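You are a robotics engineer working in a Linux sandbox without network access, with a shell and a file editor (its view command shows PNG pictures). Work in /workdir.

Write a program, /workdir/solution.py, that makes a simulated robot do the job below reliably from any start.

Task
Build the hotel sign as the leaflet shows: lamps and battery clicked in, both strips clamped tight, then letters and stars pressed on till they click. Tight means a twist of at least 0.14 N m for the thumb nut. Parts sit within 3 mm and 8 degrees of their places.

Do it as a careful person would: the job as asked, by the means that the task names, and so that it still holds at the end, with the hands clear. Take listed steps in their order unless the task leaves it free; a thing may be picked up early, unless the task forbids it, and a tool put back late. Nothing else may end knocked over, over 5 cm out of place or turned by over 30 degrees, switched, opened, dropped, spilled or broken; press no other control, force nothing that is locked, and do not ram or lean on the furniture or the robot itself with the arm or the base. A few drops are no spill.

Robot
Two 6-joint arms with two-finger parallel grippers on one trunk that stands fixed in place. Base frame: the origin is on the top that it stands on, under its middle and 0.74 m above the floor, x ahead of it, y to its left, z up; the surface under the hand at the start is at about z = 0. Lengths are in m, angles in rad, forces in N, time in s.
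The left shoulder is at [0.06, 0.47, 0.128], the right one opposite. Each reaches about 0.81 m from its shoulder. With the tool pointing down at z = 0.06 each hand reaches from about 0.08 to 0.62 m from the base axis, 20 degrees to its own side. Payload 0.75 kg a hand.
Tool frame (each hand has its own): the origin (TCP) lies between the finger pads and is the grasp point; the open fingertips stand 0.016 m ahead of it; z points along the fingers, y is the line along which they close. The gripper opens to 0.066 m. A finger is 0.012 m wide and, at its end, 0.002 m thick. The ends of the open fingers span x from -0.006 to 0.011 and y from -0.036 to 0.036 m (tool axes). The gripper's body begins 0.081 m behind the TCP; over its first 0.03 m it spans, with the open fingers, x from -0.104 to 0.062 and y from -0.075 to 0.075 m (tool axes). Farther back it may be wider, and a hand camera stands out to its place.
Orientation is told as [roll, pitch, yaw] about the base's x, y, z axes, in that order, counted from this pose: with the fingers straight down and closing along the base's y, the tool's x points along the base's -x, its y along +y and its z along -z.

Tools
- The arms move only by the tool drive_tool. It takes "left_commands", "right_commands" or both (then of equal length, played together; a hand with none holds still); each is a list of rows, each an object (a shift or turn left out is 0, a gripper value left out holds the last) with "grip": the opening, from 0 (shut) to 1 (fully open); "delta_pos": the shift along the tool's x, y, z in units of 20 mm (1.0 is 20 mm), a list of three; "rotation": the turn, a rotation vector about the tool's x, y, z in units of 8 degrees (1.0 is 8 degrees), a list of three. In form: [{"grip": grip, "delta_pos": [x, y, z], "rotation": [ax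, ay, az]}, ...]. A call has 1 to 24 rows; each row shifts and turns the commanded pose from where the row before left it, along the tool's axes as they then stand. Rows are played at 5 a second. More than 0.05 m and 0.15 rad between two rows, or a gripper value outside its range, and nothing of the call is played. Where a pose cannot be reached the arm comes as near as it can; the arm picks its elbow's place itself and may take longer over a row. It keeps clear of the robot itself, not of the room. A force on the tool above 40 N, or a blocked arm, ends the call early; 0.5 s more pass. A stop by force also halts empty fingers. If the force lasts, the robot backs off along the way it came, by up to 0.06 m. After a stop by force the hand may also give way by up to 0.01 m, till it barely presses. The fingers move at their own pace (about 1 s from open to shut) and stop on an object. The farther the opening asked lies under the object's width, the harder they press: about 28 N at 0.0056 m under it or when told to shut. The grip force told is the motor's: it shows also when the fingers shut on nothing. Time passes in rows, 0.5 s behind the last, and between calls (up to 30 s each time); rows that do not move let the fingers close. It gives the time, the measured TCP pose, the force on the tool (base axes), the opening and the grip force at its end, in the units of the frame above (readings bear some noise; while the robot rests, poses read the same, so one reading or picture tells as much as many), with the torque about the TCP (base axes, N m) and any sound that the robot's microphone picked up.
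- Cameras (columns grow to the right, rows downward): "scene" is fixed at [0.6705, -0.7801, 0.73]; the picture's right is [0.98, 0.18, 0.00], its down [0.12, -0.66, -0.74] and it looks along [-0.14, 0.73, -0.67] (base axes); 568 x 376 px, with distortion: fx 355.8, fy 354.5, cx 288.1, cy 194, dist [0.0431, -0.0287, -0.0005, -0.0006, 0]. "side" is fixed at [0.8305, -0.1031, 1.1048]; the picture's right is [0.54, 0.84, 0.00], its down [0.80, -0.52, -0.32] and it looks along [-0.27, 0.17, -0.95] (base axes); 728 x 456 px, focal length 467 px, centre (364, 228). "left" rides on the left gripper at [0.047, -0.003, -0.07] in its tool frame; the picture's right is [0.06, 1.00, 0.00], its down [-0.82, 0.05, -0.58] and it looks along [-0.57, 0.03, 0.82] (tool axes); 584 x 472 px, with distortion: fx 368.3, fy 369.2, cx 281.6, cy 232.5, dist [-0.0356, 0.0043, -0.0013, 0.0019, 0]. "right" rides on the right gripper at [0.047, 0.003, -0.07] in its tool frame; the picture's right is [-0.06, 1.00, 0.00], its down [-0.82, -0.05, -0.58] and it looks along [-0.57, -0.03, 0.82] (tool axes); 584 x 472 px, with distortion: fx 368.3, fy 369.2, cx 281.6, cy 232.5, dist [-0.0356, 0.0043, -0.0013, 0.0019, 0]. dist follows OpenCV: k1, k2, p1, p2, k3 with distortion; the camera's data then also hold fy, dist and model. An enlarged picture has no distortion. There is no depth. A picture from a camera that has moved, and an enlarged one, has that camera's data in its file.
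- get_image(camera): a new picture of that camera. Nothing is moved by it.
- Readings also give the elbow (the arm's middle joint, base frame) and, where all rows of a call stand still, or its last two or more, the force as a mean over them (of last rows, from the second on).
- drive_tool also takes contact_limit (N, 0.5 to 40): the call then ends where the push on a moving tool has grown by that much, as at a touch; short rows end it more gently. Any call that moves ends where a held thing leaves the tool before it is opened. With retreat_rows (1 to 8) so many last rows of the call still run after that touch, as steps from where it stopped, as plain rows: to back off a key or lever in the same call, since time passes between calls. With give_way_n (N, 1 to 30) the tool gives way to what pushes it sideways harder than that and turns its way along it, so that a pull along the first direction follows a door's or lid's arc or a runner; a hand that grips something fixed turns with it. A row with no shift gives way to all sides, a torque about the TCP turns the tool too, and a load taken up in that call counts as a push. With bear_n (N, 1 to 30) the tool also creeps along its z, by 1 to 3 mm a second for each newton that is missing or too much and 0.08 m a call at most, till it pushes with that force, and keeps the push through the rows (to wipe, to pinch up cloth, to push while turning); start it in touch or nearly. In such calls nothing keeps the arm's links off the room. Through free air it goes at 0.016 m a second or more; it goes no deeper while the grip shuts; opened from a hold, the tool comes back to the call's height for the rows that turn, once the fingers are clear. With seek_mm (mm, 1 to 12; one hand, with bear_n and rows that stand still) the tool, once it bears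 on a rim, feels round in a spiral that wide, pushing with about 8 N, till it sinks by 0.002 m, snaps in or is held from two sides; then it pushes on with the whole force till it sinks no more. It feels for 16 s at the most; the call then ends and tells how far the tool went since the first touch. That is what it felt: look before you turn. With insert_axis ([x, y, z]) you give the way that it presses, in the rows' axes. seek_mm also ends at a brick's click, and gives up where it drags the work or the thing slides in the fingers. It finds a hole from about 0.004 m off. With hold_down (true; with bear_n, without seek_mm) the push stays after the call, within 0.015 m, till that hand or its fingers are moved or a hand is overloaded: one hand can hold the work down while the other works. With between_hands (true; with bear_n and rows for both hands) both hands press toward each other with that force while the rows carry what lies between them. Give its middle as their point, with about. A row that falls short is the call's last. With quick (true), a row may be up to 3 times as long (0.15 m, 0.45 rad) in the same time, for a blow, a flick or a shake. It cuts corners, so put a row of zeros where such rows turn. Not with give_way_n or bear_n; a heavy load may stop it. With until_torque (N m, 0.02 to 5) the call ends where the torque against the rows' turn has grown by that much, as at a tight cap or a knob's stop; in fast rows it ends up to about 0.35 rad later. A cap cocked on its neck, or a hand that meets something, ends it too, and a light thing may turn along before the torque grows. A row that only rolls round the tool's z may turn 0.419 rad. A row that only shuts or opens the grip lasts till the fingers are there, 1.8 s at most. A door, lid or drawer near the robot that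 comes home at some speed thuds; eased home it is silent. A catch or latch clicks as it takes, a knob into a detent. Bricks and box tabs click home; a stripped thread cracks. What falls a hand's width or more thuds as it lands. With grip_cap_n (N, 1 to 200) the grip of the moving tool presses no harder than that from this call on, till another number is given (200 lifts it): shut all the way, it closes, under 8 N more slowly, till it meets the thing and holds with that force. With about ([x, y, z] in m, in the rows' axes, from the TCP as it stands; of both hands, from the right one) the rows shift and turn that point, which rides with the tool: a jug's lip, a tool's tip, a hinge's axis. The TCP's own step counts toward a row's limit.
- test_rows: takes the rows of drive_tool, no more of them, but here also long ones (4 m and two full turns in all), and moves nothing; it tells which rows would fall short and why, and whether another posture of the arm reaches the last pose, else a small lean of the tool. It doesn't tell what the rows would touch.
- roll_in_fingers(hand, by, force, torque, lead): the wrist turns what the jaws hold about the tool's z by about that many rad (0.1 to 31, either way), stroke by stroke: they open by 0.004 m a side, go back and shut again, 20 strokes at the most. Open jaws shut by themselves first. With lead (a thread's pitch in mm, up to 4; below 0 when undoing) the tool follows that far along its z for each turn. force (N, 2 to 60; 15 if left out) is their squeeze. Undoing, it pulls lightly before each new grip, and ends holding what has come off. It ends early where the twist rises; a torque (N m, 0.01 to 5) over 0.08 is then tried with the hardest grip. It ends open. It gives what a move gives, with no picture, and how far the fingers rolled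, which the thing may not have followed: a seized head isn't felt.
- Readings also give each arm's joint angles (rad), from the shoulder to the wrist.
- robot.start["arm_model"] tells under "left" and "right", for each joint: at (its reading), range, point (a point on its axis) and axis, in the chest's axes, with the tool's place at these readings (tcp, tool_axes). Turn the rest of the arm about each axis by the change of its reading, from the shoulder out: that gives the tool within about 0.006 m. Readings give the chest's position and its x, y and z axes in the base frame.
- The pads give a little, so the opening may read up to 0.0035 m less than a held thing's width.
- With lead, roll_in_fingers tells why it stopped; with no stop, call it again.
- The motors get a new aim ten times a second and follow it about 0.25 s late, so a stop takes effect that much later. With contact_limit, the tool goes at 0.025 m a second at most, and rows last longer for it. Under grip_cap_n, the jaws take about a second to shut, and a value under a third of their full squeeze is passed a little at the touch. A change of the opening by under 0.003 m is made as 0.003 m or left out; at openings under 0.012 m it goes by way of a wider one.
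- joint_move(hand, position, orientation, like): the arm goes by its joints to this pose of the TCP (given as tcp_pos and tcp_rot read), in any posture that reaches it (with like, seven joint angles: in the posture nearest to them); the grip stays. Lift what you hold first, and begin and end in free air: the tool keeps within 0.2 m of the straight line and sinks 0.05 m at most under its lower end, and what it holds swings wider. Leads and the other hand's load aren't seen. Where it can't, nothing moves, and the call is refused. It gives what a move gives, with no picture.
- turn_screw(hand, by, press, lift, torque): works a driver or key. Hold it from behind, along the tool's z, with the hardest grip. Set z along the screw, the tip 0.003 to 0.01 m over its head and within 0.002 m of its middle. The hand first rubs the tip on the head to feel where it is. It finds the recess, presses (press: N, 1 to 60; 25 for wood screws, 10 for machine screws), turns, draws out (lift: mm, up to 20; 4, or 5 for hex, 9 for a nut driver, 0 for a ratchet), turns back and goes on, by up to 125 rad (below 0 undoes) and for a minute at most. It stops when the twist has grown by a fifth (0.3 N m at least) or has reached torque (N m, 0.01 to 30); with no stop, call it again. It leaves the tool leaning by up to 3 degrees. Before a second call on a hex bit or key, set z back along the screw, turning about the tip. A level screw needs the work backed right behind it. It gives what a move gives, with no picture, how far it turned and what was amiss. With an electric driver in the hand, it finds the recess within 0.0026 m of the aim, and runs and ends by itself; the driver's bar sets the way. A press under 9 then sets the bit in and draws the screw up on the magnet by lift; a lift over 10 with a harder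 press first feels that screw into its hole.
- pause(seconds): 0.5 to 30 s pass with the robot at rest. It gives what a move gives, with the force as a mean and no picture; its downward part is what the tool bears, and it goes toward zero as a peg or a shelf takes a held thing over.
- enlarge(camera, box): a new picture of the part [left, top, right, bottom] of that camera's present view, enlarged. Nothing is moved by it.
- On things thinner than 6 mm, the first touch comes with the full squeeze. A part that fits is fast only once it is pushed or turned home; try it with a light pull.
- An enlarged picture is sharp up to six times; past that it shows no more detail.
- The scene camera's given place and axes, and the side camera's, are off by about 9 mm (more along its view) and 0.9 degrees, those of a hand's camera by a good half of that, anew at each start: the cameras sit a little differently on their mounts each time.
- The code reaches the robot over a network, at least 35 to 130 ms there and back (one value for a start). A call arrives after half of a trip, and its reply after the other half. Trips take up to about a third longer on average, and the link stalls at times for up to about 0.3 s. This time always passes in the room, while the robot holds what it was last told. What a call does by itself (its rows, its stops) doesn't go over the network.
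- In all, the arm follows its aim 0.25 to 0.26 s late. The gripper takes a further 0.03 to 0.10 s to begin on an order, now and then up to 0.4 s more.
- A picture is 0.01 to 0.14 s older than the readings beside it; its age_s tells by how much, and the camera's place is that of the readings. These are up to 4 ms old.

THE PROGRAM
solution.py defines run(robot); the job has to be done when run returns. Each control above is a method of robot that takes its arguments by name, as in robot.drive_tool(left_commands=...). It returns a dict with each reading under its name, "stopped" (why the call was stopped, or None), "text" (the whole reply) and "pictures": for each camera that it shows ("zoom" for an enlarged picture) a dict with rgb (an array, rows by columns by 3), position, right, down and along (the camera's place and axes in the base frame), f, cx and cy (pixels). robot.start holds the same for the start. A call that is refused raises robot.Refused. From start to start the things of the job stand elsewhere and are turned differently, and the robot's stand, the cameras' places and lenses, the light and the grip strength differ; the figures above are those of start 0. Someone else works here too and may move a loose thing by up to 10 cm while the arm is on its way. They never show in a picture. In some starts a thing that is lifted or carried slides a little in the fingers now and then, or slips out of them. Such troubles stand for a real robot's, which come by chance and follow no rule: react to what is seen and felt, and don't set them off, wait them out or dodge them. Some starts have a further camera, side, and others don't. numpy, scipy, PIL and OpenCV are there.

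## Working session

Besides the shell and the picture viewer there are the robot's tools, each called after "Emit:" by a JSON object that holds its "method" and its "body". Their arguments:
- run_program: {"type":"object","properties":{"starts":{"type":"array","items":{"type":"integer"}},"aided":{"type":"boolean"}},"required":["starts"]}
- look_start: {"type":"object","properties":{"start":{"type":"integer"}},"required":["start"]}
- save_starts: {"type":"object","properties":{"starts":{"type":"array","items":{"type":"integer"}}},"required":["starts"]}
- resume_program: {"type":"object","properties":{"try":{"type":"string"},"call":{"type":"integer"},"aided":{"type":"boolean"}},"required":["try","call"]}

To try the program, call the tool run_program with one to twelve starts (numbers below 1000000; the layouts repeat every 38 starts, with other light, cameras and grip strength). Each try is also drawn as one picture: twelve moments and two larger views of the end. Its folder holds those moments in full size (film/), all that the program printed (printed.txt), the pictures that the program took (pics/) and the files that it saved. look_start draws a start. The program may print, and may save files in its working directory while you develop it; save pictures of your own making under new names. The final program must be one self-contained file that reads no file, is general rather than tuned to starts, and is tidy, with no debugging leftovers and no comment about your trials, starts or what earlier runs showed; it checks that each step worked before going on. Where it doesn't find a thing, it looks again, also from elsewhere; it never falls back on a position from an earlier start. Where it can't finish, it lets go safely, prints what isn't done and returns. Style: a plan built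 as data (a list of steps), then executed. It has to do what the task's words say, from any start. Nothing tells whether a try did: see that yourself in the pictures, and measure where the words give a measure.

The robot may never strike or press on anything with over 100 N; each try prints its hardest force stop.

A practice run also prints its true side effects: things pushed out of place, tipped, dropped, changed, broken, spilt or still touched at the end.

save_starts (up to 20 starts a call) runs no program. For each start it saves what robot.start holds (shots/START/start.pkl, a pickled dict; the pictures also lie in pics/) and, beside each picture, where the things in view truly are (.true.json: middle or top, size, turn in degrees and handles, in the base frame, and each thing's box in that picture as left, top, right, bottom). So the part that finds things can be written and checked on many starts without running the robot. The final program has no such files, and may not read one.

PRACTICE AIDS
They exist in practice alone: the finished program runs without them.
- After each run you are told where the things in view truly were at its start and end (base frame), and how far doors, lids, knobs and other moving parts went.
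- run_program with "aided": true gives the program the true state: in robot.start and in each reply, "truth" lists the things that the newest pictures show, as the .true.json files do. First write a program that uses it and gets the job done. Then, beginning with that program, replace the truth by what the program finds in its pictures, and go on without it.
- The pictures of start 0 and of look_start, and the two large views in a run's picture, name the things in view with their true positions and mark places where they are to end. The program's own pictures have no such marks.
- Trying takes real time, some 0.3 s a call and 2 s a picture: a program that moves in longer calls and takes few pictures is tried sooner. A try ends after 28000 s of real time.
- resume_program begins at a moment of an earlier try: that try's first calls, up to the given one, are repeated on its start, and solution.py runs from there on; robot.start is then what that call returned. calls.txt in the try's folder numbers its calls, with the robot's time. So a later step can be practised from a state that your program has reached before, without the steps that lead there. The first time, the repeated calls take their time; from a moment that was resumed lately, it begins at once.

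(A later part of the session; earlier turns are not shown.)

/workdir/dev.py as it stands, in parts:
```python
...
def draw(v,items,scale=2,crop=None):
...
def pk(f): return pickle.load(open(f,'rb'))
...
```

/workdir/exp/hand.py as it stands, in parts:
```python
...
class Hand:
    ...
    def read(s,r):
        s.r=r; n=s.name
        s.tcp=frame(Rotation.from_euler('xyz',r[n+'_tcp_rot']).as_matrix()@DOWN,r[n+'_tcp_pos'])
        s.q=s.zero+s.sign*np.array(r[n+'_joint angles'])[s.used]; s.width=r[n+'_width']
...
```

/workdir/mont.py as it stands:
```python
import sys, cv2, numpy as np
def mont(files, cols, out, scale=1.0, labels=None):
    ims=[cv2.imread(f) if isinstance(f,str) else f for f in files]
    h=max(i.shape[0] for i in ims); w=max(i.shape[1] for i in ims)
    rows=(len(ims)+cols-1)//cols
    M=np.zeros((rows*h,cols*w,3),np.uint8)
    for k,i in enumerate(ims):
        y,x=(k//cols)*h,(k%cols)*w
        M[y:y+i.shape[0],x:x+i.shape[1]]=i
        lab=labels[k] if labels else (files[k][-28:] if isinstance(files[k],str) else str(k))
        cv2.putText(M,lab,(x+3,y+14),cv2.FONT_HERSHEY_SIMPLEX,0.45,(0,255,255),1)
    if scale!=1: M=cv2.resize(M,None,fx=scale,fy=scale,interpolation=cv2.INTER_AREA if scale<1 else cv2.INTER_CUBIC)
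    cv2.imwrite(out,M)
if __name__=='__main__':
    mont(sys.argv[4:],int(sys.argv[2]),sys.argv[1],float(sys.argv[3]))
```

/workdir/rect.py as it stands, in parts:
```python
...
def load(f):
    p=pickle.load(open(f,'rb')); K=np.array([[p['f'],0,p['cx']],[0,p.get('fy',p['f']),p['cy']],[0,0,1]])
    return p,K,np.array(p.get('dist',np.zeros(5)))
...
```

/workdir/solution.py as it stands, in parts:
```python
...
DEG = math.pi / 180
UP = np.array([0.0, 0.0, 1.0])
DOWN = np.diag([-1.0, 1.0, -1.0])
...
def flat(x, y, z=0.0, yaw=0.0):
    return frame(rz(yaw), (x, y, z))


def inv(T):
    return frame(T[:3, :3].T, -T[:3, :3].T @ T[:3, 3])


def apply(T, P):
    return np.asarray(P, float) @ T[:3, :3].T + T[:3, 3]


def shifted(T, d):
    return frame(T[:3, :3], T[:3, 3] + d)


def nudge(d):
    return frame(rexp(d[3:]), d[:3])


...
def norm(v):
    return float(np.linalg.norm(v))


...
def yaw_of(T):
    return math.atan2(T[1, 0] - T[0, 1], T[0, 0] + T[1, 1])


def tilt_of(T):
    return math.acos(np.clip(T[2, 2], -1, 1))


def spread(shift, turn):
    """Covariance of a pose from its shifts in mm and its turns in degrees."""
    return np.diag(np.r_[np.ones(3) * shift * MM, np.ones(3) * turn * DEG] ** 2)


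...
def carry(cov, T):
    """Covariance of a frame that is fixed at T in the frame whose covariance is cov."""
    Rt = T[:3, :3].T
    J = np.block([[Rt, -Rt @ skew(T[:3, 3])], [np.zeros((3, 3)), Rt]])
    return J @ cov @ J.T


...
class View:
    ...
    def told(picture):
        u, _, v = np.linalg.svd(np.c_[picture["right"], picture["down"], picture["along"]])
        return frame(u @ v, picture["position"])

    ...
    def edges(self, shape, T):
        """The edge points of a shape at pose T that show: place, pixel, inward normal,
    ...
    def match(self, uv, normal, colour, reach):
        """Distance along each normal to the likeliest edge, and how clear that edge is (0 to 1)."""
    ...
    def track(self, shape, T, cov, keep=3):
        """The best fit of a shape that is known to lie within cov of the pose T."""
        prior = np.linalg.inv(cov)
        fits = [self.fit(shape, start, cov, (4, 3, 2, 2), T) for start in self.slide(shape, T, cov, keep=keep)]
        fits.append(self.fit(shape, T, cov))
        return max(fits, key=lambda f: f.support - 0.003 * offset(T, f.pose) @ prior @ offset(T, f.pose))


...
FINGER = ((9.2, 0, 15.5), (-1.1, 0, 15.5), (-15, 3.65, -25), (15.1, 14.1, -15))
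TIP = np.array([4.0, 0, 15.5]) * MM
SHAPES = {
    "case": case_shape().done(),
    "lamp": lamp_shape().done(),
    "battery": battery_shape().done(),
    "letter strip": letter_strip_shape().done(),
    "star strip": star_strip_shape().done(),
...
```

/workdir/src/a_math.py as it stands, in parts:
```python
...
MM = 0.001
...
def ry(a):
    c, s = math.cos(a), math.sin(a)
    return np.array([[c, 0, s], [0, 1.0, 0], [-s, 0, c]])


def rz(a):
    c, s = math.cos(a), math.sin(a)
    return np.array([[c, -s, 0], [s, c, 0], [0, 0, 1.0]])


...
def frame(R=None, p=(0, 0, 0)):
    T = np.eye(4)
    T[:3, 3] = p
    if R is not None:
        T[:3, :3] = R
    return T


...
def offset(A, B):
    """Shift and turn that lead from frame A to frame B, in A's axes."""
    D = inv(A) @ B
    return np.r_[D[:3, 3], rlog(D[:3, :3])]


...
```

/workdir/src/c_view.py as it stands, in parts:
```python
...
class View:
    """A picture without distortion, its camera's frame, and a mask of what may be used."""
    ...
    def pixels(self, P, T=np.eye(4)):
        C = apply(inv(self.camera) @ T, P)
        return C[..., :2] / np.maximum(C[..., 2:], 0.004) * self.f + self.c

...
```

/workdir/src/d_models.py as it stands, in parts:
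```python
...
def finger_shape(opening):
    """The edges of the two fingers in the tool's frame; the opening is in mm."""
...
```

View /workdir/start0/pics/000_scene.png

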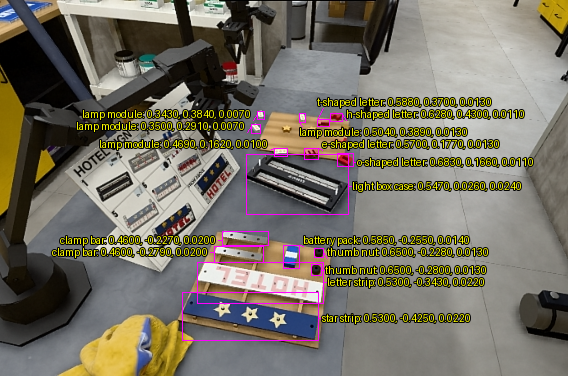

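```bash
cd /workdir && ls runs runs/007_start3 | head -100; cat lay.py; cat shots/3/pics/*scene.true.json | head -c 1500
```

```text
runs:
003_start1
004_start1
005_start3
006_start25
006_start3
006_start32
007_start3
008_start12
008_start20
008_start3
008_start7

runs/007_start3:
all_0.pkl
all_0.png
all_1.pkl
all_1.png
bar_0.pkl
bar_0.png
bar_1.pkl
bar_1.png
bar_2.pkl
bar_2.png
bat_0.pkl
bat_0.png
bat_1.pkl
bat_1.png
bat_2.pkl
bat_2.png
calls.txt
case_0.pkl
case_0.png
case_1.pkl
case_1.png
case_2.pkl
case_2.png
case_3.pkl
case_3.png
case_4.pkl
case_4.png
case_5.pkl
case_5.png
case_6.pkl
case_6.png
case_7.pkl
case_7.png
case_8.pkl
case_8.png
case_9.pkl
case_9.png
e_0.pkl
e_0.png
e_1.pkl
e_1.png
e_2.pkl
e_2.png
film
film.png
h_0.pkl
h_0.png
h_1.pkl
h_1.png
h_2.pkl
h_2.png
l_0.pkl
l_0.png
l_1.pkl
l_1.png
l_2.pkl
l_2.png
lamp_0.pkl
lamp_0.png
lamp_1.pkl
lamp_1.png
lamp_2.pkl
lamp_2.png
log.txt
ls_0.pkl
ls_0.png
ls_1.pkl
ls_1.png
ls_2.pkl
ls_2.png
ls_3.pkl
ls_3.png
ls_4.pkl
ls_4.png
ls_5.pkl
ls_5.png
ls_6.pkl
ls_6.png
ls_7.pkl
ls_7.png
ls_8.pkl
ls_8.png
nut_0.pkl
nut_0.png
nut_1.pkl
nut_1.png
import pickle, numpy as np, cv2, json, sys
from mont import mont
def proj(p,P):
    R=np.array([p['right'],p['down'],p['along']]); c=(P-p['position'])@R.T
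    x=c[...,0]/c[...,2]; y=c[...,1]/c[...,2]
    if 'dist' in p:
        k1,k2,p1,p2,k3=p['dist']; r2=x*x+y*y; g=1+k1*r2+k2*r2*r2
        x,y=x*g+2*p1*x*y+p2*(r2+2*x*x), y*g+p1*(r2+2*y*y)+2*p2*x*y
    return np.stack([p['f']*x+p['cx'],p.get('fy',p['f'])*y+p['cy']],-1)
def things(s):
    T={}
    for c in ['scene','side','left','right']:
        d=json.load(open(f'/workdir/shots/{s}/pics/000_{c}.true.json'))
        for t in d['things']: T[(t['name'],tuple(t['centre']))]=t
    return list(T.values())
if __name__=='__main__':
  ims=[]
  for s in range(38):
    st=pickle.load(open(f'shots/{s}/start.pkl','rb'))
    p=st['pictures']['side']
    res=0.003
    xs=np.arange(0.8,0.1,-res); ys=np.arange(0.65,-0.65,-res)
    X,Y=np.meshgrid(xs,ys,indexing='ij')
    uv=proj(p,np.stack([X,Y,0*X+0.006],-1)).astype(np.float32)
    im=cv2.remap(p['rgb'][:,:,::-1],uv[...,0],uv[...,1],cv2.INTER_LINEAR)
    px=lambda x,y:(int((0.65-y)/res),int((0.8-x)/res))
    for sy in(0.47,-0.47):
        cv2.circle(im,px(0.06,sy),int(0.59/res),(0,255,0),1); cv2.circle(im,px(0.06,sy),int(0.68/res),(0,160,255),1)
    ims.append(im)
    T=things(s)
    d=[(t['name'][:4],round(float(np.hypot(t['centre'][0]-0.06,abs(t['centre'][1])-0.47)),2)) for t in T]
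    print(s,np.round(st['pictures']['scene']['position'],2),np.round(st['pictures']['side']['position'],2),st['left_tcp_pos'],st['right_tcp_pos'],st['chest position'],[x for x in d if x[1]>0.66])
  mont(ims[:20],4,'tmp/m.png',labels=[str(i) for i in range(20)])
  mont(ims[20:],4,'tmp/m2.png',labels=[str(i) for i in range(20,38)])
{"time_s": 0.0, "things": [{"name": "light box case", "centre": [0.424, -0.127, 0.024], "size": [0.284, 0.122, 0.047], "yaw": -106.0, "tilt": 0, "foot_top_z": [0.0, 0.047], "box": [211, 166, 323, 241]}, {"name": "letter strip", "centre": [0.48, -0.443, 0.022], "size": [0.282, 0.05, 0.012], "yaw": 180.0, "tilt": 0, "foot_top_z": [0.016, 0.028], "box": [153, 260, 291, 329]}, {"name": "star strip", "centre": [0.48, -0.525, 0.022], "size": [0.282, 0.05, 0.012], "yaw": 180.0, "tilt": 0, "foot_top_z": [0.016, 0.028], "box": [122, 287, 272, 368]}, {"name": "clamp bar", "centre": [0.41, -0.379, 0.02], "size": [0.02, 0.116, 0.008], "yaw": 90.0, "tilt": 0, "foot_top_z": [0.016, 0.024], "box": [183, 246, 235, 271]}, {"name": "clamp bar", "centre": [0.41, -0.327, 0.02], "size": [0.02, 0.116, 0.008], "yaw": 90.0, "tilt": 0, "foot_top_z": [0.016, 0.024], "box": [197, 232, 247, 255]}, {"name": "lamp module", "centre": [0.448, 0.153, 0.013], "size": [0.042, 0.018, 0.013], "yaw": -6.0, "tilt": 0, "foot_top_z": [0.006, 0.019], "box": [312, 148, 326, 157]}, {"name": "lamp module", "centre": [0.324, 0.314, 0.01], "size": [0.042, 0.018, 0.013], "yaw": -88.0, "tilt": 30, "foot_top_z": [0.0, 0.02], "box": [298, 119, 308, 128]}, {"name": "lamp module", "centre": [0.429, 0.33, 0.01], "size": [0.042, 0.018, 0.013], "yaw": -172.0, "tilt": 25, "foot_top_z": [0.0, 0.019], "box": [327, 125, 340, 131]}, {"name": "lamp module", "centre": [0.352, 0.264, 0.013], "size": [0.042,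 0.018, 0.013], "yaw": -165.0, "
```

View /workdir/start0/pics/000_side.png

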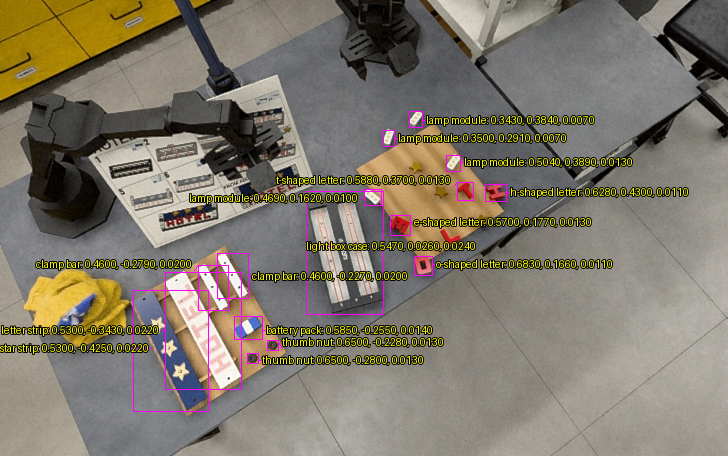

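```bash
cd /workdir && python3 mont.py tmp/m.png 3 1.0 runs/007_start3/{case_0,case_3,case_7,lamp_0,ls_2,nut_0}.png; ls runs/007_start3 | tail -40 | tr '\n' ' '; ls shots/3/pics; python3 - <<'E'
import json
for s in range(38):
    d=json.load(open(f'shots/{s}/pics/000_scene.true.json'))
    c=[t for t in d['things'] if 'case' in t['name']]
    ls=[t for t in d['things'] if 'letter strip' in t['name']]
    print(s,c[0]['centre'][:2],c[0]['yaw'],ls[0]['centre'][:2] if ls else None, ls[0]['yaw'] if ls else None, end=' | ')
    if s%2: print()
E
```

```text
ls_1.png ls_2.pkl ls_2.png ls_3.pkl ls_3.png ls_4.pkl ls_4.png ls_5.pkl ls_5.png ls_6.pkl ls_6.png ls_7.pkl ls_7.png ls_8.pkl ls_8.png nut_0.pkl nut_0.png nut_1.pkl nut_1.png o_2.pkl o_2.png pics printed.txt s_0.pkl s_0.png s_1.pkl s_1.png s_2.pkl s_2.png solution.py ss_0.pkl ss_0.png ss_1.pkl ss_1.png ss_2.pkl ss_2.png t_0.pkl t_0.png t_1.pkl t_1.png 000_left.json
000_left.png
000_left.true.json
000_right.json
000_right.png
000_right.true.json
000_scene.json
000_scene.png
000_scene.true.json
000_side.json
000_side.png
000_side.true.json
0 [0.547, 0.026] 162.0 [0.53, -0.343] 180.0 | 1 [0.543, -0.051] 26.0 [0.543, -0.338] -179.0 | 
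2 [0.54, -0.031] -16.0 [0.53, -0.393] 180.0 | 3 [0.424, -0.127] -106.0 [0.48, -0.443] 180.0 | 
4 [0.529, -0.056] 153.0 [0.536, -0.339] -179.0 | 5 [0.527, 0.02] 21.0 [0.53, -0.343] 180.0 | 
6 [0.561, -0.025] 97.0 [0.53, -0.343] 180.0 | 7 [0.555, -0.074] -177.0 [0.53, -0.343] 180.0 | 
8 [0.533, -0.023] -106.0 [0.53, -0.343] 180.0 | 9 [0.6, -0.011] 65.0 [0.53, -0.343] 180.0 | 
10 [0.545, -0.125] -37.0 [0.53, -0.443] 180.0 | 11 [0.529, -0.011] -27.0 [0.53, -0.293] 180.0 | 
12 [0.588, -0.076] 98.0 [0.53, -0.393] 180.0 | 13 [0.528, 0.001] -5.0 [0.53, -0.343] 180.0 | 
14 [0.476, -0.113] -174.0 [0.5, -0.391] -179.0 | 15 [0.544, -0.182] 8.0 [0.53, -0.443] 180.0 | 
16 [0.516, -0.071] 146.0 [0.53, -0.393] 180.0 | 17 [0.509, -0.082] -161.0 [0.53, -0.443] 180.0 | 
18 [0.551, -0.012] 159.0 [0.53, -0.343] 180.0 | 19 [0.551, -0.044] 97.0 [0.53, -0.343] 180.0 | 
20 [0.533, 0.02] 165.0 [0.53, -0.343] 180.0 | 21 [0.472, -0.131] 67.0 [0.543, -0.442] -179.0 | 
22 [0.524, -0.137] 163.0 [0.53, -0.443] 180.0 | 23 [0.531, -0.078] 16.0 [0.53, -0.443] 180.0 | 
24 [0.556, -0.152] 15.0 [0.53, -0.443] 180.0 | 25 [0.453, -0.04] 24.0 [0.48, -0.393] 180.0 | 
26 [0.517, -0.085] 2.0 [0.53, -0.443] 180.0 | 27 [0.548, 0.084] 175.0 [0.53, -0.293] 180.0 | 
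28 [0.525, -0.114] 150.0 [0.53, -0.443] 180.0 | 29 [0.557, -0.033] -52.0 [0.53, -0.343] 180.0 | 
30 [0.568, -0.132] 76.0 [0.555, -0.449] 178.0 | 31 [0.53, -0.161] -15.0 [0.53, -0.443] 180.0 | 
32 [0.466, -0.037] 30.0 [0.48, -0.393] 180.0 | 33 [0.537, -0.093] -15.0 [0.53, -0.443] 180.0 | 
34 [0.521, -0.12] -151.0 [0.53, -0.443] 180.0 | 35 [0.54, -0.007] -112.0 [0.53, -0.343] 180.0 | 
36 [0.521, -0.13] 32.0 [0.53, -0.443] 180.0 | 37 [0.471, 0.017] 102.0 [0.53, -0.293] 180.0 | 
```

View /workdir/tmp/m.png

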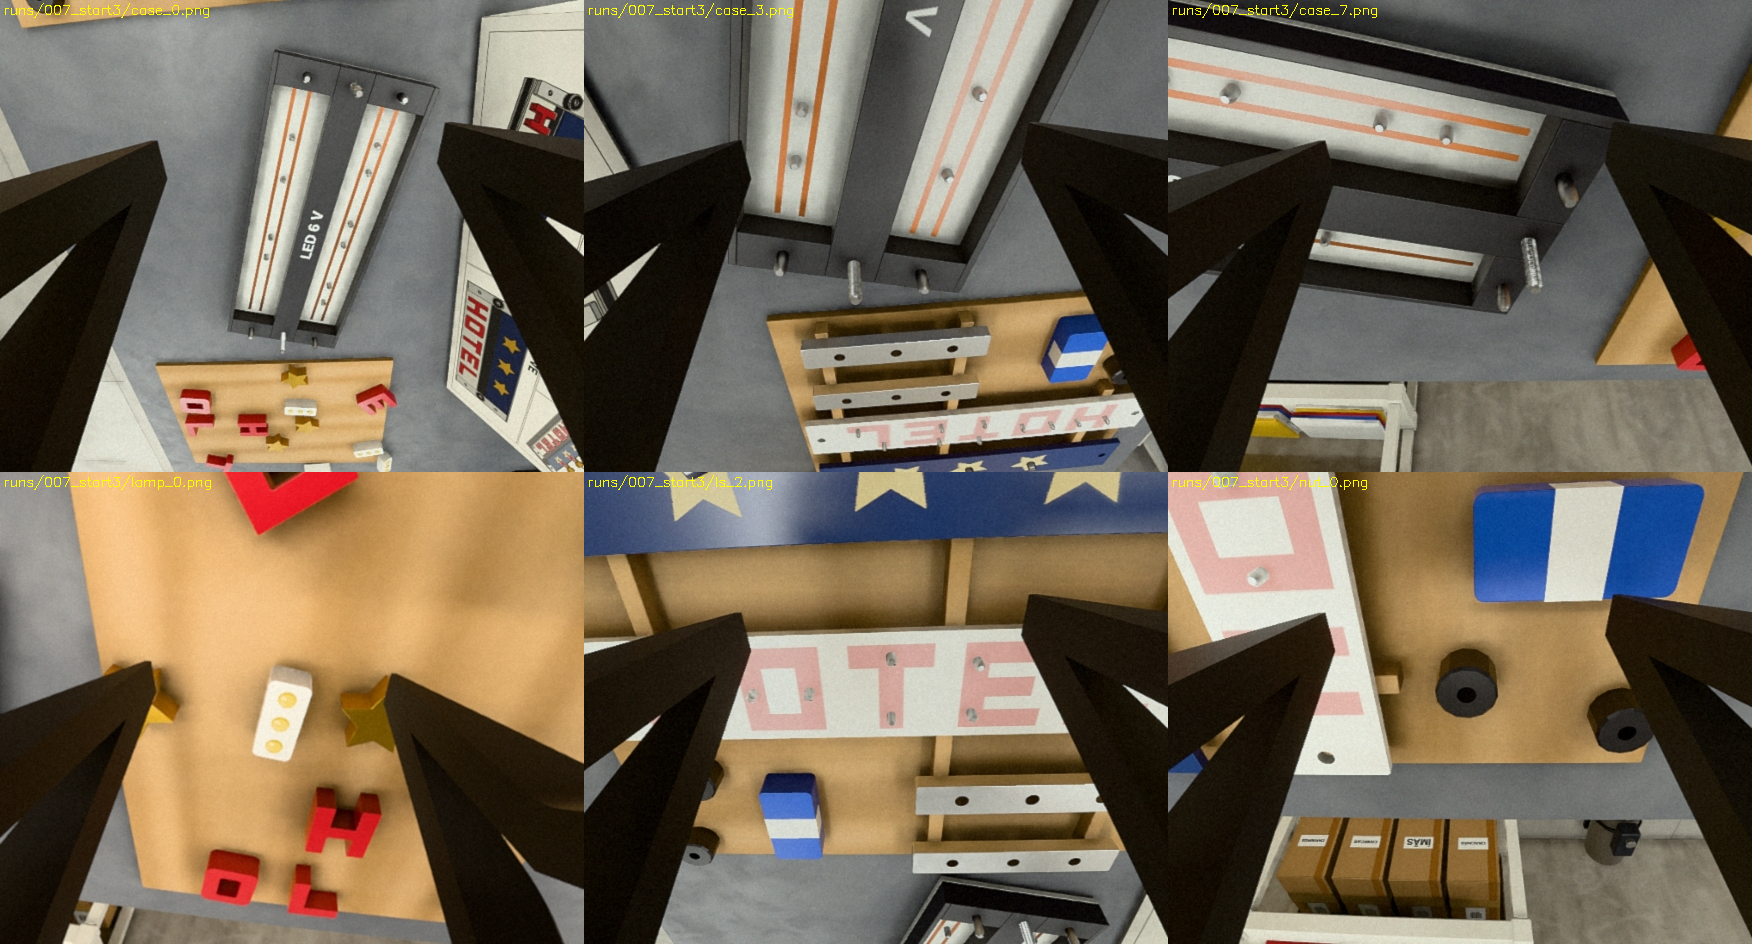

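```bash
cd /workdir && cat > tmp/k.py <<'E'
exec(open('dev.py').read())
class H:
    l1,l2,l3=0.306,0.3,0.2; shoulder=np.array([0.06,-0.47,0.128])
    def fk(s,q):
        A=rz(q[0]); R=A@ry(q[1]+q[2])@rz(q[3])@ry(q[4])@rz(q[5])
        return frame(R,s.shoulder+A@(s.l1*ry(q[1])[:,2]+s.l2*ry(q[1]+q[2])[:,2])+s.l3*R[:,2])
    def jac(s,q):
        T=s.fk(q); J=np.array([offset(T,s.fk(q+1e-5*e))/1e-5 for e in np.eye(6)]).T
        return np.vstack([T[:3,:3]@J[:3],T[:3,:3]@J[3:]])
h=H()
for st in (3,7,12,20):
    D=pk(f'runs/008_start{st}/lag.pkl')
    for part in (D[:30],D[30:]):
        lag=np.array([d[3]-d[2] for d in part]); tau=np.array([h.jac(d[2]).T@np.r_[d[4],d[5]] for d in part])
        out=[]
        for j in range(6):
            A=np.c_[lag[:,j],np.ones(len(lag))]; c=np.linalg.lstsq(A,tau[:,j],rcond=None)[0]
            out.append(f'k{c[0]:6.0f} z{-c[1]/c[0]*1000:6.1f} r{np.std(A@c-tau[:,j]):.2f}')
        print(st,' | '.join(out))
E
python3 tmp/k.py; cat err1.py; python3 - <<'E'
import pickle
st=pickle.load(open('/workdir/shots/3/start.pkl','rb'))
print(st.keys()); print(st['arm_model']['right']); print(st['text'][:1500])
E
```

```text
3 k   -33 z  -1.0 r0.22 | k    -7 z  36.2 r1.13 | k  -160 z  -7.5 r1.82 | k    -6 z  -1.2 r0.11 | k   -77 z   2.8 r1.45 | k    -4 z  -1.9 r0.02
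3 k   -33 z  -2.5 r0.37 | k    -4 z 119.8 r1.16 | k  -186 z  -8.8 r1.96 | k    -9 z   4.8 r0.12 | k  -124 z  -1.0 r1.49 | k     1 z -16.8 r0.03
7 k   -78 z  -1.1 r0.27 | k    -8 z   4.2 r1.22 | k  -224 z  -4.4 r1.37 | k    -8 z  -4.8 r0.13 | k   -31 z   4.6 r1.44 | k    -5 z  -0.2 r0.03
7 k   -51 z  -1.6 r0.24 | k   -11 z  24.0 r1.42 | k  -214 z  -3.9 r1.85 | k    -7 z  17.8 r0.11 | k   -22 z  -9.2 r1.76 | k    -2 z  55.4 r0.04
12 k   -50 z  -1.7 r0.23 | k   -10 z  -5.8 r1.05 | k  -217 z  -6.3 r1.37 | k   -11 z  -1.6 r0.11 | k   -21 z   0.2 r1.38 | k    -4 z  -1.5 r0.03
12 k   -60 z  -1.3 r0.38 | k   -21 z   1.2 r1.12 | k   -77 z  -5.3 r2.10 | k   -13 z   3.8 r0.13 | k   -65 z  -3.9 r1.58 | k    -0 z  54.1 r0.03
20 k   -38 z  -2.9 r0.28 | k    -4 z 112.5 r1.02 | k  -210 z  -6.2 r1.77 | k    -8 z  -4.6 r0.10 | k  -109 z  -3.3 r1.38 | k    -5 z  -1.3 r0.03
20 k   -60 z   0.2 r0.37 | k   -18 z  -0.6 r1.19 | k   -87 z  -5.0 r2.15 | k    -3 z  16.5 r0.12 | k   -92 z  -1.7 r1.51 | k    -0 z   5.6 r0.04
from ba3 import *
Rot=Rotation
exec(open('exp/base.py').read().split('class Arm:')[1].join(['class Arm:','']))
class Rb: start=pk('shots/3/start.pkl')
A=Arm(Rb,'right'); st=Rb.start
D=dict(ax=9.23,az=15.41,bx=-1.13,bz=15.49,t=0.07,cx=-15.04,cy=3.65,ex=15.11,ey=14.1,gx=15.11,gy=14.11)
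v=View(st['pictures']['right']); C=v.camera=inv(hand(st,'right'))@v.camera; v.rgb=np.sqrt(np.clip(v.rgb,0,255))*16
f=v.track(fingers(D,66),np.eye(4),carry(spread(5,0.35),inv(v.camera))); mount=inv(f.pose)@C
sp=pk('tmp/strip_poses.pkl')
L=[(f'case_{i}',T,flat(0.424,-0.127,0,-106*DEG)) for i,T in enumerate(pk('tmp/case_poses.pkl'))]+[(f'ls_{i}',T,flat(0.48,-0.443,0.016,180*DEG)) for i,T in enumerate(sp[1]) if i not in(3,4)]
for n,T,T0 in L:
    p=pk(f'runs/007_start3/{n}.pkl'); cam=View.told(p); true=T0@inv(T)@cam@inv(mount); read=cam@inv(C)
    print(n,'q',A.ik(read),'dp',(true[:3,3]-read[:3,3])/MM,'dr',rlog(true[:3,:3]@read[:3,:3].T)/DEG,'dq',(A.ik(true)-A.ik(read))/DEG)
dict_keys(['stopped', 'text', 'time', 'left_tcp_pos', 'left_tcp_rot', 'left_force', 'left_moment', 'left_width', 'left_gripper_force', 'left_joint angles', 'left_elbow', 'right_tcp_pos', 'right_tcp_rot', 'right_force', 'right_moment', 'right_width', 'right_gripper_force', 'right_joint angles', 'right_elbow', 'chest position', 'chest axes', 'pictures', 'arm_model'])
{'at': [0.90251, 0.27925, 0.0, 1.23622, 0.00157, 1.63747, 0.90303], 'range': [[-3.05433, 3.05433], [-1.81514, 1.22173], [0.0, 0.0], [0.03491, 3.10669], [-3.05433, 3.05433], [-1.8326, 2.19911], [-3.05433, 3.05433]], 'point': [[0.06, -0.47, -0.048], [0.06, -0.47, 0.0], [0.06, -0.47, 0.0], [0.1467, -0.3602, 0.272], [0.2705, -0.2034, 0.2831], [0.3323, -0.1251, 0.2886], [0.3315, -0.1259, 0.1839]], 'axis': [[0.0, 0.0, 1.0], [-0.7848, 0.6197, 0.0], [0.0, 0.0, 0.0], [-0.7848, 0.6197, 0.0], [0.6187, 0.7836, 0.0553], [-0.7849, 0.6196, 0.0015], [-0.0082, -0.0079, -0.9999]], 'slides': [False, False, False, False, False, False, False], 'tcp': [0.3308, -0.1267, 0.0889], 'tool_axes': [[-1.0, 0.0014, 0.0074], [0.0013, 1.0, -0.0079], [-0.0074, -0.0079, -0.9999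]]}
time: 0.0
left_tcp_pos: [0.3114, 0.1689, 0.2687]
left_tcp_rot: [0.009, 0.009, -0.002]
left_force: [-0.9, 0.0, -0.5]
left_moment: [-0.02, 0.0, -0.01]
left_width: 0.066
left_gripper_force: 0.1
left_joint angles: [0.874, 0.134, 0.0, 1.265, 0.002, 1.754, 0.873]
left_elbow: [0.1239, 0.3938, 0.417]
right_tcp_pos: [0.3307, -0.1269, 0.217]
right_tcp_rot: [-0.009, 0.007, -0.002]
right_force: [-0.2, -0.4, -0.3]
right_moment: [-0.02, 0.06, -0.03]
right_width: 0.066
right_gripper_force: 0.0
right_joint angles: [0.902, 0.279, 0.0, 1.236, 0.002, 1.637, 0.902]
right_elbow: [0.147, -0.36, 0.4]
chest position: [0.0002, 0.0, 0.1281]
chest axes: [[1.0, -0.0004, 0.0], [0.0004, 1.0, 0.0], [0.0, 0.0, 1.0]]
```

```bash
cd /workdir && cat > tmp/f.py <<'E'
exec(open('dev.py').read())
ims=[]
for st,n in((3,30),(12,60)):
  for w in (50,35,20):
    p=pk(f'runs/008_start{st}/fing_{n}_{w}.pkl'); v=View(p,p['mount']); v.rgb=16*np.sqrt(np.maximum(v.rgb,0)); v.free=p['free']
    im=draw(v,[],1)
    s=finger_shape(p['width']/MM)
    for u in v.pixels(s.point): cv2.circle(im,tuple(int(round(x)) for x in u),0,(0,255,0),-1)
    ims.append(im); print(p['width'])
mont(ims,3,'tmp/m.png')
E
python3 tmp/f.py
```

```text
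0.05
0.035
0.02
0.05
0.0352
0.02
```

View /workdir/tmp/m.png

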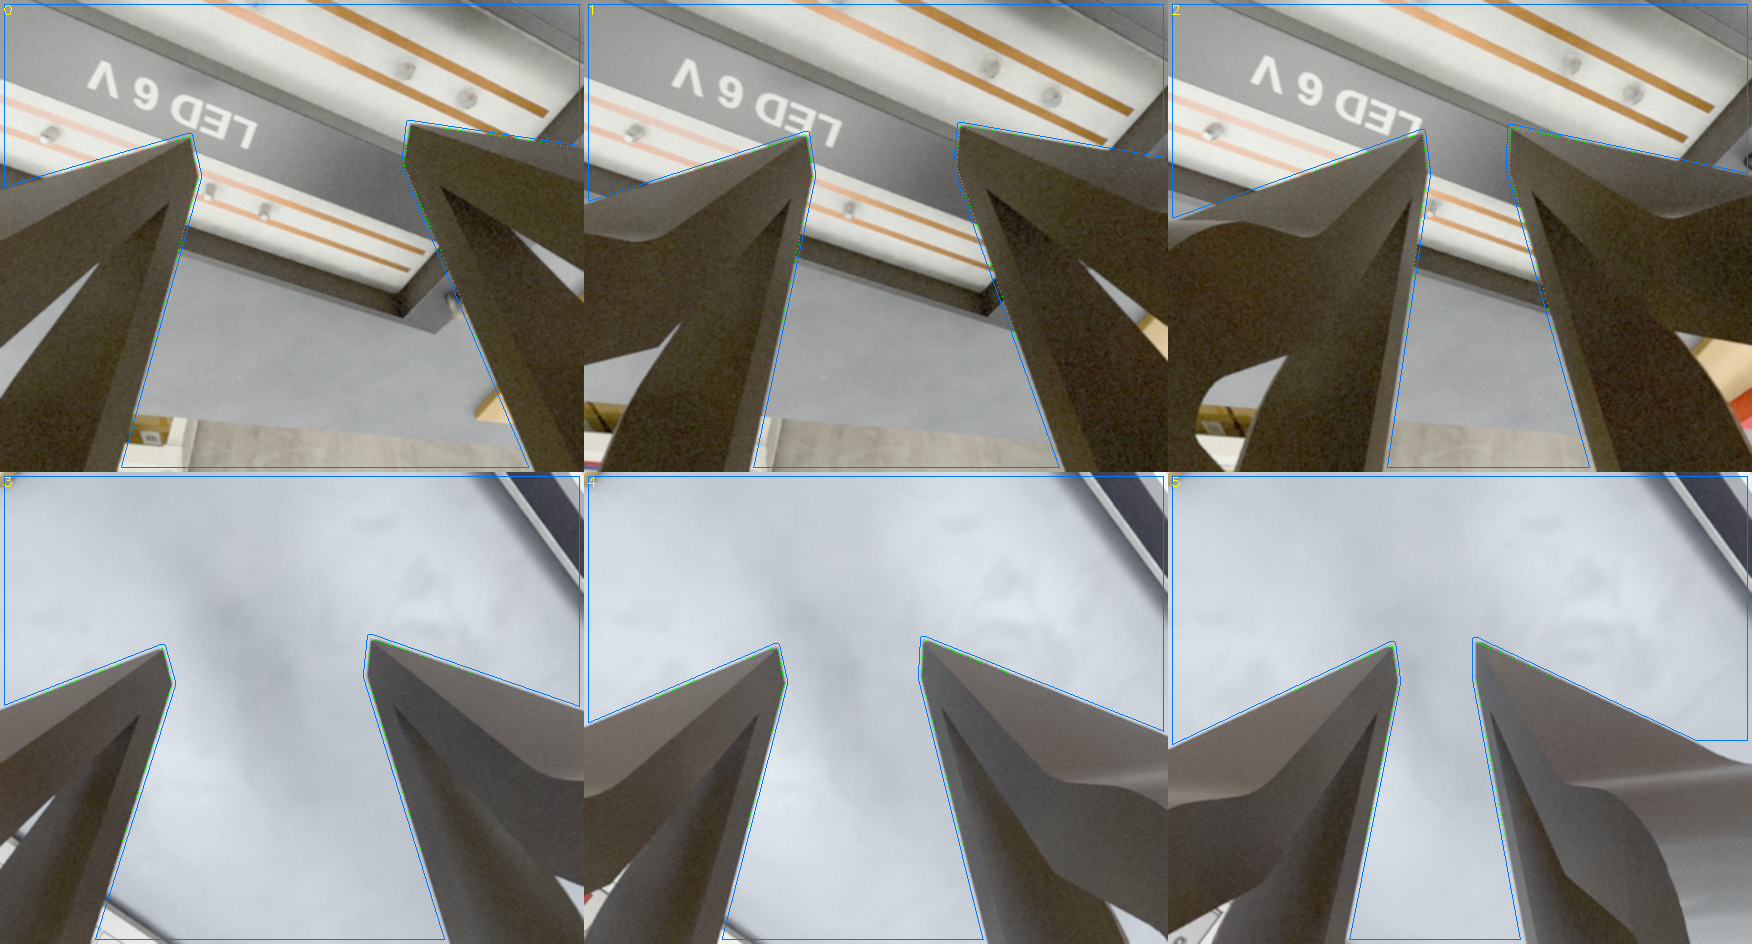

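```bash
cd /workdir && cat > src/e_hand.py <<'E'


# ---------------------------------------------------------------- arms

OPEN = 66 * MM
JOINTS = [0, 1, 3, 4, 5, 6]
LOW = np.array([-3.0, -1.0, 0.16, -3.0, 0.25, -3.0])
HIGH = np.array([3.0, 1.39, 2.5, 3.0, 2.17, 3.0])


def tool_at(tip, yaw, lean=0.0):
    """The tool's frame with the fingertips at tip; a lean above 0 swings the camera overhead."""
    R = rz(yaw) @ DOWN @ ry(lean)
    return frame(R, np.asarray(tip, float) - R @ TIP)


class Hand:
    """An arm. q is what its joints read, aim what they were told, and error what has to be
    added to q to give the tool's true pose; lag is how far they stay behind going down and up."""

    def __init__(self, robot, name):
        self.robot, self.name = robot, name
        model, picture = robot.start["arm_model"][name], robot.start["pictures"][name]
        point, chest = np.array(model["point"]), UP * robot.start["chest position"][2]
        self.shoulder = point[1] + chest
        self.links = norm(point[3] - point[1]), norm(point[5] - point[3]), norm(model["tcp"] - point[5])
        q = self.ik(frame(np.array(model["tool_axes"]).T, model["tcp"] + chest))
        self.zero = q - np.array(model["at"])[JOINTS] * self.signs(q, model)
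        self.sign = self.signs(q, model)
        self.read(robot.start)
        self.aim, self.synced = self.q.copy(), False
        self.lag = np.array([[-3, -45, -11, -3, -4, -4], [2, -6, 0, 4, 3, 2]]) * 0.001
        self.error, self.mark, self.learnt = np.zeros(6), None, self.q
        self.doubt = np.zeros((9, 9))
        self.doubt[:6, :6] = self.first_doubt()
        self.told_mount = inv(self.tcp) @ View.told(picture)
        self.mount = self.find_mount(picture)

    def signs(self, q, model):
        axes = self.jacobian(q)[3:].T @ self.fk(q)[:3, :3].T
        return np.sign((axes * np.array(model["axis"])[JOINTS]).sum(1))

    def find_mount(self, picture):
        """The camera's true place on the gripper, from where the fingers show in its picture."""
        view = View(picture, self.told_mount)
        view.rgb = 16 * np.sqrt(np.maximum(view.rgb, 0))
        fit = view.track(finger_shape(self.width / MM), np.eye(4), carry(spread(6, 0.35), inv(self.told_mount)))
        self.mount_support = fit.support
        return inv(fit.pose) @ self.told_mount

    def read(self, reply):
        name = self.name
        self.reply = reply
        turn = Rotation.from_euler("xyz", reply[name + "_tcp_rot"]).as_matrix()
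        self.tcp = frame(turn @ DOWN, reply[name + "_tcp_pos"])
        self.q = self.zero + self.sign * np.array(reply[name + "_joint angles"])[JOINTS]
        self.width = reply[name + "_width"]

    # kinematics

    def ik(self, T):
        a, b, c = self.links
        w = T[:3, 3] - c * T[:3, 2] - self.shoulder
        waist, out = math.atan2(w[1], w[0]), math.hypot(w[0], w[1])
        elbow = math.acos(np.clip((w @ w - a * a - b * b) / (2 * a * b), -1, 1))
        shoulder = math.atan2(out, w[2]) - math.atan2(b * math.sin(elbow), a + b * math.cos(elbow))
        M = (rz(waist) @ ry(shoulder + elbow)).T @ T[:3, :3]
        return np.array([waist, shoulder, elbow, math.atan2(M[1, 2], M[0, 2]),
                         math.acos(np.clip(M[2, 2], -1, 1)), math.atan2(M[2, 1], -M[2, 0])])

    def fk(self, q):
        a, b, c = self.links
        A = rz(q[0])
        R = A @ ry(q[1] + q[2]) @ rz(q[3]) @ ry(q[4]) @ rz(q[5])
        return frame(R, self.shoulder + A @ (a * ry(q[1])[:, 2] + b * ry(q[1] + q[2])[:, 2]) + c * R[:, 2])

    def jacobian(self, q):
        T = self.fk(q)
        return np.array([offset(T, self.fk(q + 1e-5 * e)) / 1e-5 for e in np.eye(6)]).T

    def joints_for(self, T):
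        return self.ik(T) - self.error

    def room(self, T):
        """How far the joints stay from their ends at this pose; below 0 it is out of reach."""
        q = self.joints_for(T)
        return float(min((q - LOW).min(), (HIGH - q).min(), self.ik(T)[2] - 0.05))

    @property
    def pose(self):
        return self.fk(self.q + self.error)

    @property
    def tip(self):
        return apply(self.pose, TIP)

    # learning the joints' errors

    def first_doubt(self):
        """The joints are off by some degrees, in such a way that the fingertips stay near."""
        J = self.jacobian(self.ik(tool_at((0.42, 0.55 * self.shoulder[1], 0.05), 0)))[:3]
        return np.linalg.inv(np.eye(6) / (3 * DEG) ** 2 + J.T @ J / (6 * MM) ** 2)

    def learn(self, view, fit, height=0.0):
        """Improve error by the fit of a thing that lies level, and return the thing's pose."""
        seen = inv(view.camera) @ fit.pose
        drift = 0.0008 + 0.004 * norm(self.q - self.learnt)
        self.doubt[:6, :6] += np.eye(6) * drift ** 2
        noise = 6 * fit.cov + spread(0.3, 0.15)

        def miss(x):
            return offset(self.fk(self.q + x[:6]) @ self.mount @ seen, flat(x[6], x[7], height, x[8]))

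        for fresh in (self.mark is None, True):
            doubt = self.doubt.copy()
            if fresh:
                self.mark = np.r_[fit.pose[:2, 3], yaw_of(fit.pose)]
                doubt[6:], doubt[:, 6:] = 0, 0
                doubt[6:, 6:] = np.diag([0.1, 0.1, 1.0]) ** 2
            start = x = np.r_[self.error, self.mark]
            for _ in range(3):
                r = miss(x)
                H = np.array([(miss(x + 1e-5 * e) - r) / 1e-5 for e in np.eye(9)]).T
                r = r + H @ (start - x)
                S = np.linalg.inv(H @ doubt @ H.T + noise)
                x = start - doubt @ H.T @ S @ r
            self.surprise = r @ S @ r
            if self.surprise < 25:
                self.error, self.mark, self.learnt = x[:6], x[6:], self.q
                self.doubt = doubt - doubt @ H.T @ S @ H @ doubt
                break
        view.camera = self.pose @ self.mount
        return view.camera @ seen

    def unsure(self, T):
        """Covariance of the pose T of a level thing as this hand's camera will find it."""
        J = self.jacobian(self.q + self.error)
        return carry(J @ self.doubt[:6, :6] @ J.T, inv(self.pose) @ T)

    # moving

    def jump(self, q):
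        """Go by the joints; this also sets anew what they were told."""
        T = self.fk(q)
        reading = np.zeros(7)
        reading[JOINTS] = (q - self.zero) * self.sign
        turn = Rotation.from_matrix(T[:3, :3] @ DOWN).as_euler("xyz")
        self.read(self.robot.joint_move(hand=self.name, position=T[:3, 3].tolist(),
                                        orientation=turn.tolist(), like=reading.tolist()))
        self.aim, self.synced = q.copy(), True

    def play(self, aims, grip=None, **options):
        rows, last = [], self.fk(self.aim)
        for T in map(self.fk, aims):
            step, last = offset(last, T), T
            rows.append({"delta_pos": (step[:3] / 0.02).tolist(), "rotation": (step[3:] / (8 * DEG)).tolist()})
            if grip is not None:
                rows[-1]["grip"] = float(np.clip(grip / OPEN, 0, 1))
        for i in range(0, len(rows), 24):
            self.read(self.robot.drive_tool(**{self.name + "_commands": rows[i:i + 24]}, **options))
            if self.reply["stopped"]:
                self.synced = False
                break
        self.aim = np.array(aims[-1])
        return self.reply

    def glide(self, T, step=0.03, grip=None, **options):
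        """Move the tool along a straight line to T, making up for the joints' friction."""
        start, before = self.pose, self.q
        d = offset(start, T)
        count = math.ceil(max(norm(d[:3]) / step, norm(d[3:]) / 0.1, 1))
        path = [self.q] + [self.joints_for(start @ nudge(d * (i + 1) / count)) for i in range(count)]
        aims, lag = [], self.aim - self.q
        for a, b in zip(path, path[1:]):
            lag = np.where(np.abs(b - a) * count < 0.0007, lag, np.where(b > a, self.lag[1], self.lag[0]))
            aims.append(b + lag)
        first = offset(self.fk(self.aim), self.fk(aims[0]))
        if norm(first[:3]) > 0.045 or norm(first[3:]) > 0.14:
            aims.insert(0, (self.aim + aims[0]) / 2)
        reply = self.play(aims, grip, **options)
        if self.synced and not options:
            last = path[-1] - path[-2]
            for j in np.flatnonzero((np.abs(self.q - before) > 0.003) & ((self.q - before) * last > 0)):
                way = int(last[j] > 0)
                change = np.clip(self.aim[j] - self.q[j] - self.lag[way, j], -0.008, 0.008)
                self.lag[way, j] += (0.7 if j == 1 else 0.3) * change
        return reply

    def grip(self, opening):
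        return self.play([self.aim], opening)

    def look(self):
        picture = self.robot.get_image(camera=self.name)["pictures"][self.name]
        now = View.told(picture) @ inv(self.told_mount)
        self.q, self.tcp = self.q + self.ik(now) - self.ik(self.tcp), now
        view = View(picture, self.pose @ self.mount)
        front, back, heel, ridge = np.array(FINGER) + (0, self.width / MM / 2, 0)
        outline = np.array([ridge + (ridge - front) * 0.6, front, back, heel + (heel - back) * 0.5])
        for k in (-1, 1):
            uv, side = view.pixels(outline * (MM, k * MM, MM), self.pose), view.c[0] + k * 2000
            cv2.fillPoly(view.free, [np.round(np.vstack([uv, (side, 2000), (side, uv[0, 1])])).astype(np.int32)], 0)
        view.free = cv2.erode(view.free, np.ones((5, 5)))
        return view
E
cat > exp/dbg.py <<'E'


import time, pickle
_LOG=open('log.txt','w',buffering=1)
np.set_printoptions(precision=1,suppress=True,linewidth=220)
def log(*a): print(*a,file=_LOG)
def six(d): return np.r_[d[:3]/MM,d[3:]/DEG]
def p4(T): return np.r_[T[:3,3]/MM,yaw_of(T)/DEG,tilt_of(T)/DEG]
TRUTH={}
def _note(s,tag,r,q0):
    n=s.name
    for t in r.get('truth') or []: TRUTH.setdefault(t['name'],[]).append(t)
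    extra=[(k,v) for k,v in r.items() if not k.startswith(('left','right','chest','time','text','stopped','pictures','truth'))]
    log(n[0],tag,'t',r['time'],'tip',s.tip*1000,'dq',np.round((s.q-q0)*1000).astype(int),'lag',np.round((s.aim-s.q)*1000).astype(int),'F',r[n+'_force'],'w',r[n+'_width'],r[n+'_gripper_force'],r['stopped'] or '',extra or '')
def _wrap(name):
    f=getattr(Hand,name)
    def g(s,*a,**k):
        q0=s.q; r=f(s,*a,**k); _note(s,name+(str({x:y for x,y in k.items()}) if k else ''),s.reply,q0); return r
    setattr(Hand,name,g)
_wrap('jump'); _wrap('play')
_N=[0]
def shot(v,items,tag,scale=1):
    im=cv2.resize(np.clip(v.rgb,0,255).astype(np.uint8)[:,:,::-1],None,fx=scale,fy=scale,interpolation=cv2.INTER_CUBIC)
    for shape,T in items:
        _,uv,n,col,w,J=v.edges(shape,T)
        if not len(uv): continue
        gap,clear=v.match(uv,n,col,2)
        for p,g,c in zip(uv,gap,clear):
            x,y=((p+0.5)*scale-0.5).round().astype(int)
            cv2.rectangle(im,(x,y),(x,y),(0,255,0) if abs(g)<1 and c>0.4 else (255,0,255),-1)
    _N[0]+=1; cv2.imwrite(f'v{_N[0]:03d}_{tag}.png',im)
    pickle.dump(dict(rgb=np.clip(v.rgb,0,255).astype(np.float16),f=v.f,c=v.c,free=v.free,camera=v.camera,poses=[T for _,T in items]),open(f'v{_N[0]:03d}_{tag}.pkl','wb'))
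    log('  shot',_N[0],tag)
def truth(robot,name):
    r=robot.get_image(camera='scene'); out=[]
    for t in r.get('truth') or robot.start['truth']:
        if name in t['name']: out.append(flat(*t['centre'][:2],t['foot_top_z'][0],t['yaw']*DEG))
    return out
def see_case(h,T,cov,tag='case',learn=True,name='case',height=0.0):
    v=h.look(); f=v.track(SHAPES[name],T,cov+h.unsure(T))
    P=h.learn(v,f,height) if learn and f.support>0.55 else f.pose
    log(' ',name,'sup %.2f'%f.support,'raw',p4(f.pose),'->',p4(P),'sur %.1f'%getattr(h,'surprise',0),'err',h.error/DEG,'sd',np.sqrt(np.diag(h.doubt))[:6]/DEG)
    shot(v,[(SHAPES[name],P)],tag); return P,v
def hop(h,T): h.jump(h.joints_for(T)+h.lag.mean(0))
def survey(h,C):
    az=math.atan2(C[1,3]-h.shoulder[1],C[0,3]-h.shoulder[0]); cov=spread((8,8,3),(1,1,3))
    for dy,z,dx,lean in((0,.13,0.0,0),(.9,.10,0.0,0),(-.9,.10,0,0),(0,.07,-0.06,-15)):
        for r in np.arange(0,0.3,0.01):
            p=C[:3,3]+UP*z+rz(az+dy)@[dx-0.03,0,0]-rz(az)@[r,0,0]
            T=tool_at(p,az+dy,lean*DEG)
            if h.room(T)>0.1: break
        hop(h,T); C,_=see_case(h,C,cov); C=flat(*C[:2,3],0,yaw_of(C)); cov=spread(3,1)
    return C
E
cat > exp/e3.py <<'E'
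def run(robot):
    R=Hand(robot,'right'); L=Hand(robot,'left'); log(R.mount_support,L.mount_support)
    C=truth(robot,'case')[0]
    C=survey(R,C)
    yaw=min((yaw_of(C),yaw_of(C)+math.pi),key=lambda y:abs(R.joints_for(tool_at(C[:3,3],y))[5]))
    hop(R,tool_at(C[:3,3]+UP*0.07,yaw)); R.grip(0.045)
    R.glide(tool_at(C[:3,3]+UP*0.04,yaw)); C,_=see_case(R,C,spread(3,1))
    R.glide(tool_at(C[:3,3]+UP*0.010,yaw)); see_case(R,C,spread(3,1))
    R.grip(0); T=R.pose; see_case(R,C,spread(3,1),learn=False); G=inv(T)@C
    R.glide(shifted(T,UP*0.012)); see_case(R,R.pose@G,spread(4,3),learn=False)
    R.glide(shifted(T,UP*0.025)); see_case(R,R.pose@G,spread(4,3),learn=False)
    log(p4(truth(robot,'case')[0]))
    D=flat(0.43,-0.06,0.02,yaw_of(C)+45*DEG)
    R.glide(D@inv(G)); see_case(R,R.pose@G,spread(4,3),learn=False)
    R.glide(shifted(D,-UP*0.021)@inv(G)); see_case(R,R.pose@G,spread(4,3),learn=False)
    R.grip(0.045); R.glide(shifted(R.pose,UP*0.08)); see_case(R,shifted(D,-UP*0.02),spread(6,3))
    log(p4(truth(robot,'case')[0])); log(R.lag*1000)
E
cat > mk.sh <<'E'
#!/bin/bash
cd /workdir; cat src/[a-e]_*.py exp/dbg.py "$@" > solution.py; python3 -m py_compile solution.py
E
chmod +x mk.sh; ./mk.sh exp/e3.py
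```

```text
(no output)
```

Emit:
{"method": "run_program", "body": {"starts": [3], "aided": true}}

```text
start 3: the program ran to its end; ended at 24 s after 30 calls; force stops 0; side effects: none; picture: runs/009_start3/film.png
truly, at the start (base frame, m): light box case middle [0.424, -0.127, 0.024], turned -106.0 degrees; letter strip middle [0.48, -0.443, 0.022], turned 180.0 degrees; star strip middle [0.48, -0.525, 0.022], turned 180.0 degrees; clamp bar middle [0.41, -0.379, 0.02], turned 90.0 degrees; clamp bar middle [0.41, -0.327, 0.02], turned 90.0 degrees; lamp module middle [0.448, 0.153, 0.013], turned -6.0 degrees; lamp module middle [0.324, 0.314, 0.01], turned -88.0 degrees; lamp module middle [0.429, 0.33, 0.01], turned -172.0 degrees; lamp module middle [0.352, 0.264, 0.013], turned -165.0 degrees; battery pack middle [0.535, -0.355, 0.014], turned 90.0 degrees; thumb nut middle [0.582, -0.386, 0.013], turned 121.0 degrees; thumb nut middle [0.6, -0.328, 0.013], turned 90.0 degrees; h-shaped letter middle [0.517, 0.195, 0.013], turned 90.0 degrees; o-shaped letter middle [0.588, 0.136, 0.013], turned -97.0 degrees; t-shaped letter middle [0.586, 0.302, 0.013], turned 69.0 degrees; e-shaped letter middle [0.348, 0.139, 0.013], turned 125.0 degrees
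truly, at the end (base frame, m): light box case middle [0.43, -0.063, 0.024], turned -61.0 degrees; letter strip middle [0.48, -0.443, 0.022], turned 180.0 degrees; star strip middle [0.48, -0.525, 0.022], turned 180.0 degrees; clamp bar middle [0.41, -0.379, 0.02], turned 90.0 degrees; clamp bar middle [0.41, -0.327, 0.02], turned 90.0 degrees; lamp module middle [0.435, 0.171, 0.013], turned -11.0 degrees; lamp module middle [0.318, 0.335, 0.009], turned -86.0 degrees; lamp module middle [0.43, 0.346, 0.01], turned 175.0 degrees; lamp module middle [0.348, 0.289, 0.013], turned -169.0 degrees; battery pack middle [0.535, -0.355, 0.014], turned 90.0 degrees; thumb nut middle [0.582, -0.386, 0.013], turned 121.0 degrees; thumb nut middle [0.6, -0.328, 0.013], turned 90.0 degrees; h-shaped letter middle [0.507, 0.207, 0.013], turned 85.0 degrees; o-shaped letter middle [0.573, 0.142, 0.013], turned -102.0 degrees; t-shaped letter middle [0.585, 0.308, 0.013], turned 64.0 degrees; e-shaped letter middle [0.334, 0.165, 0.013], turned 121.0 degrees
```

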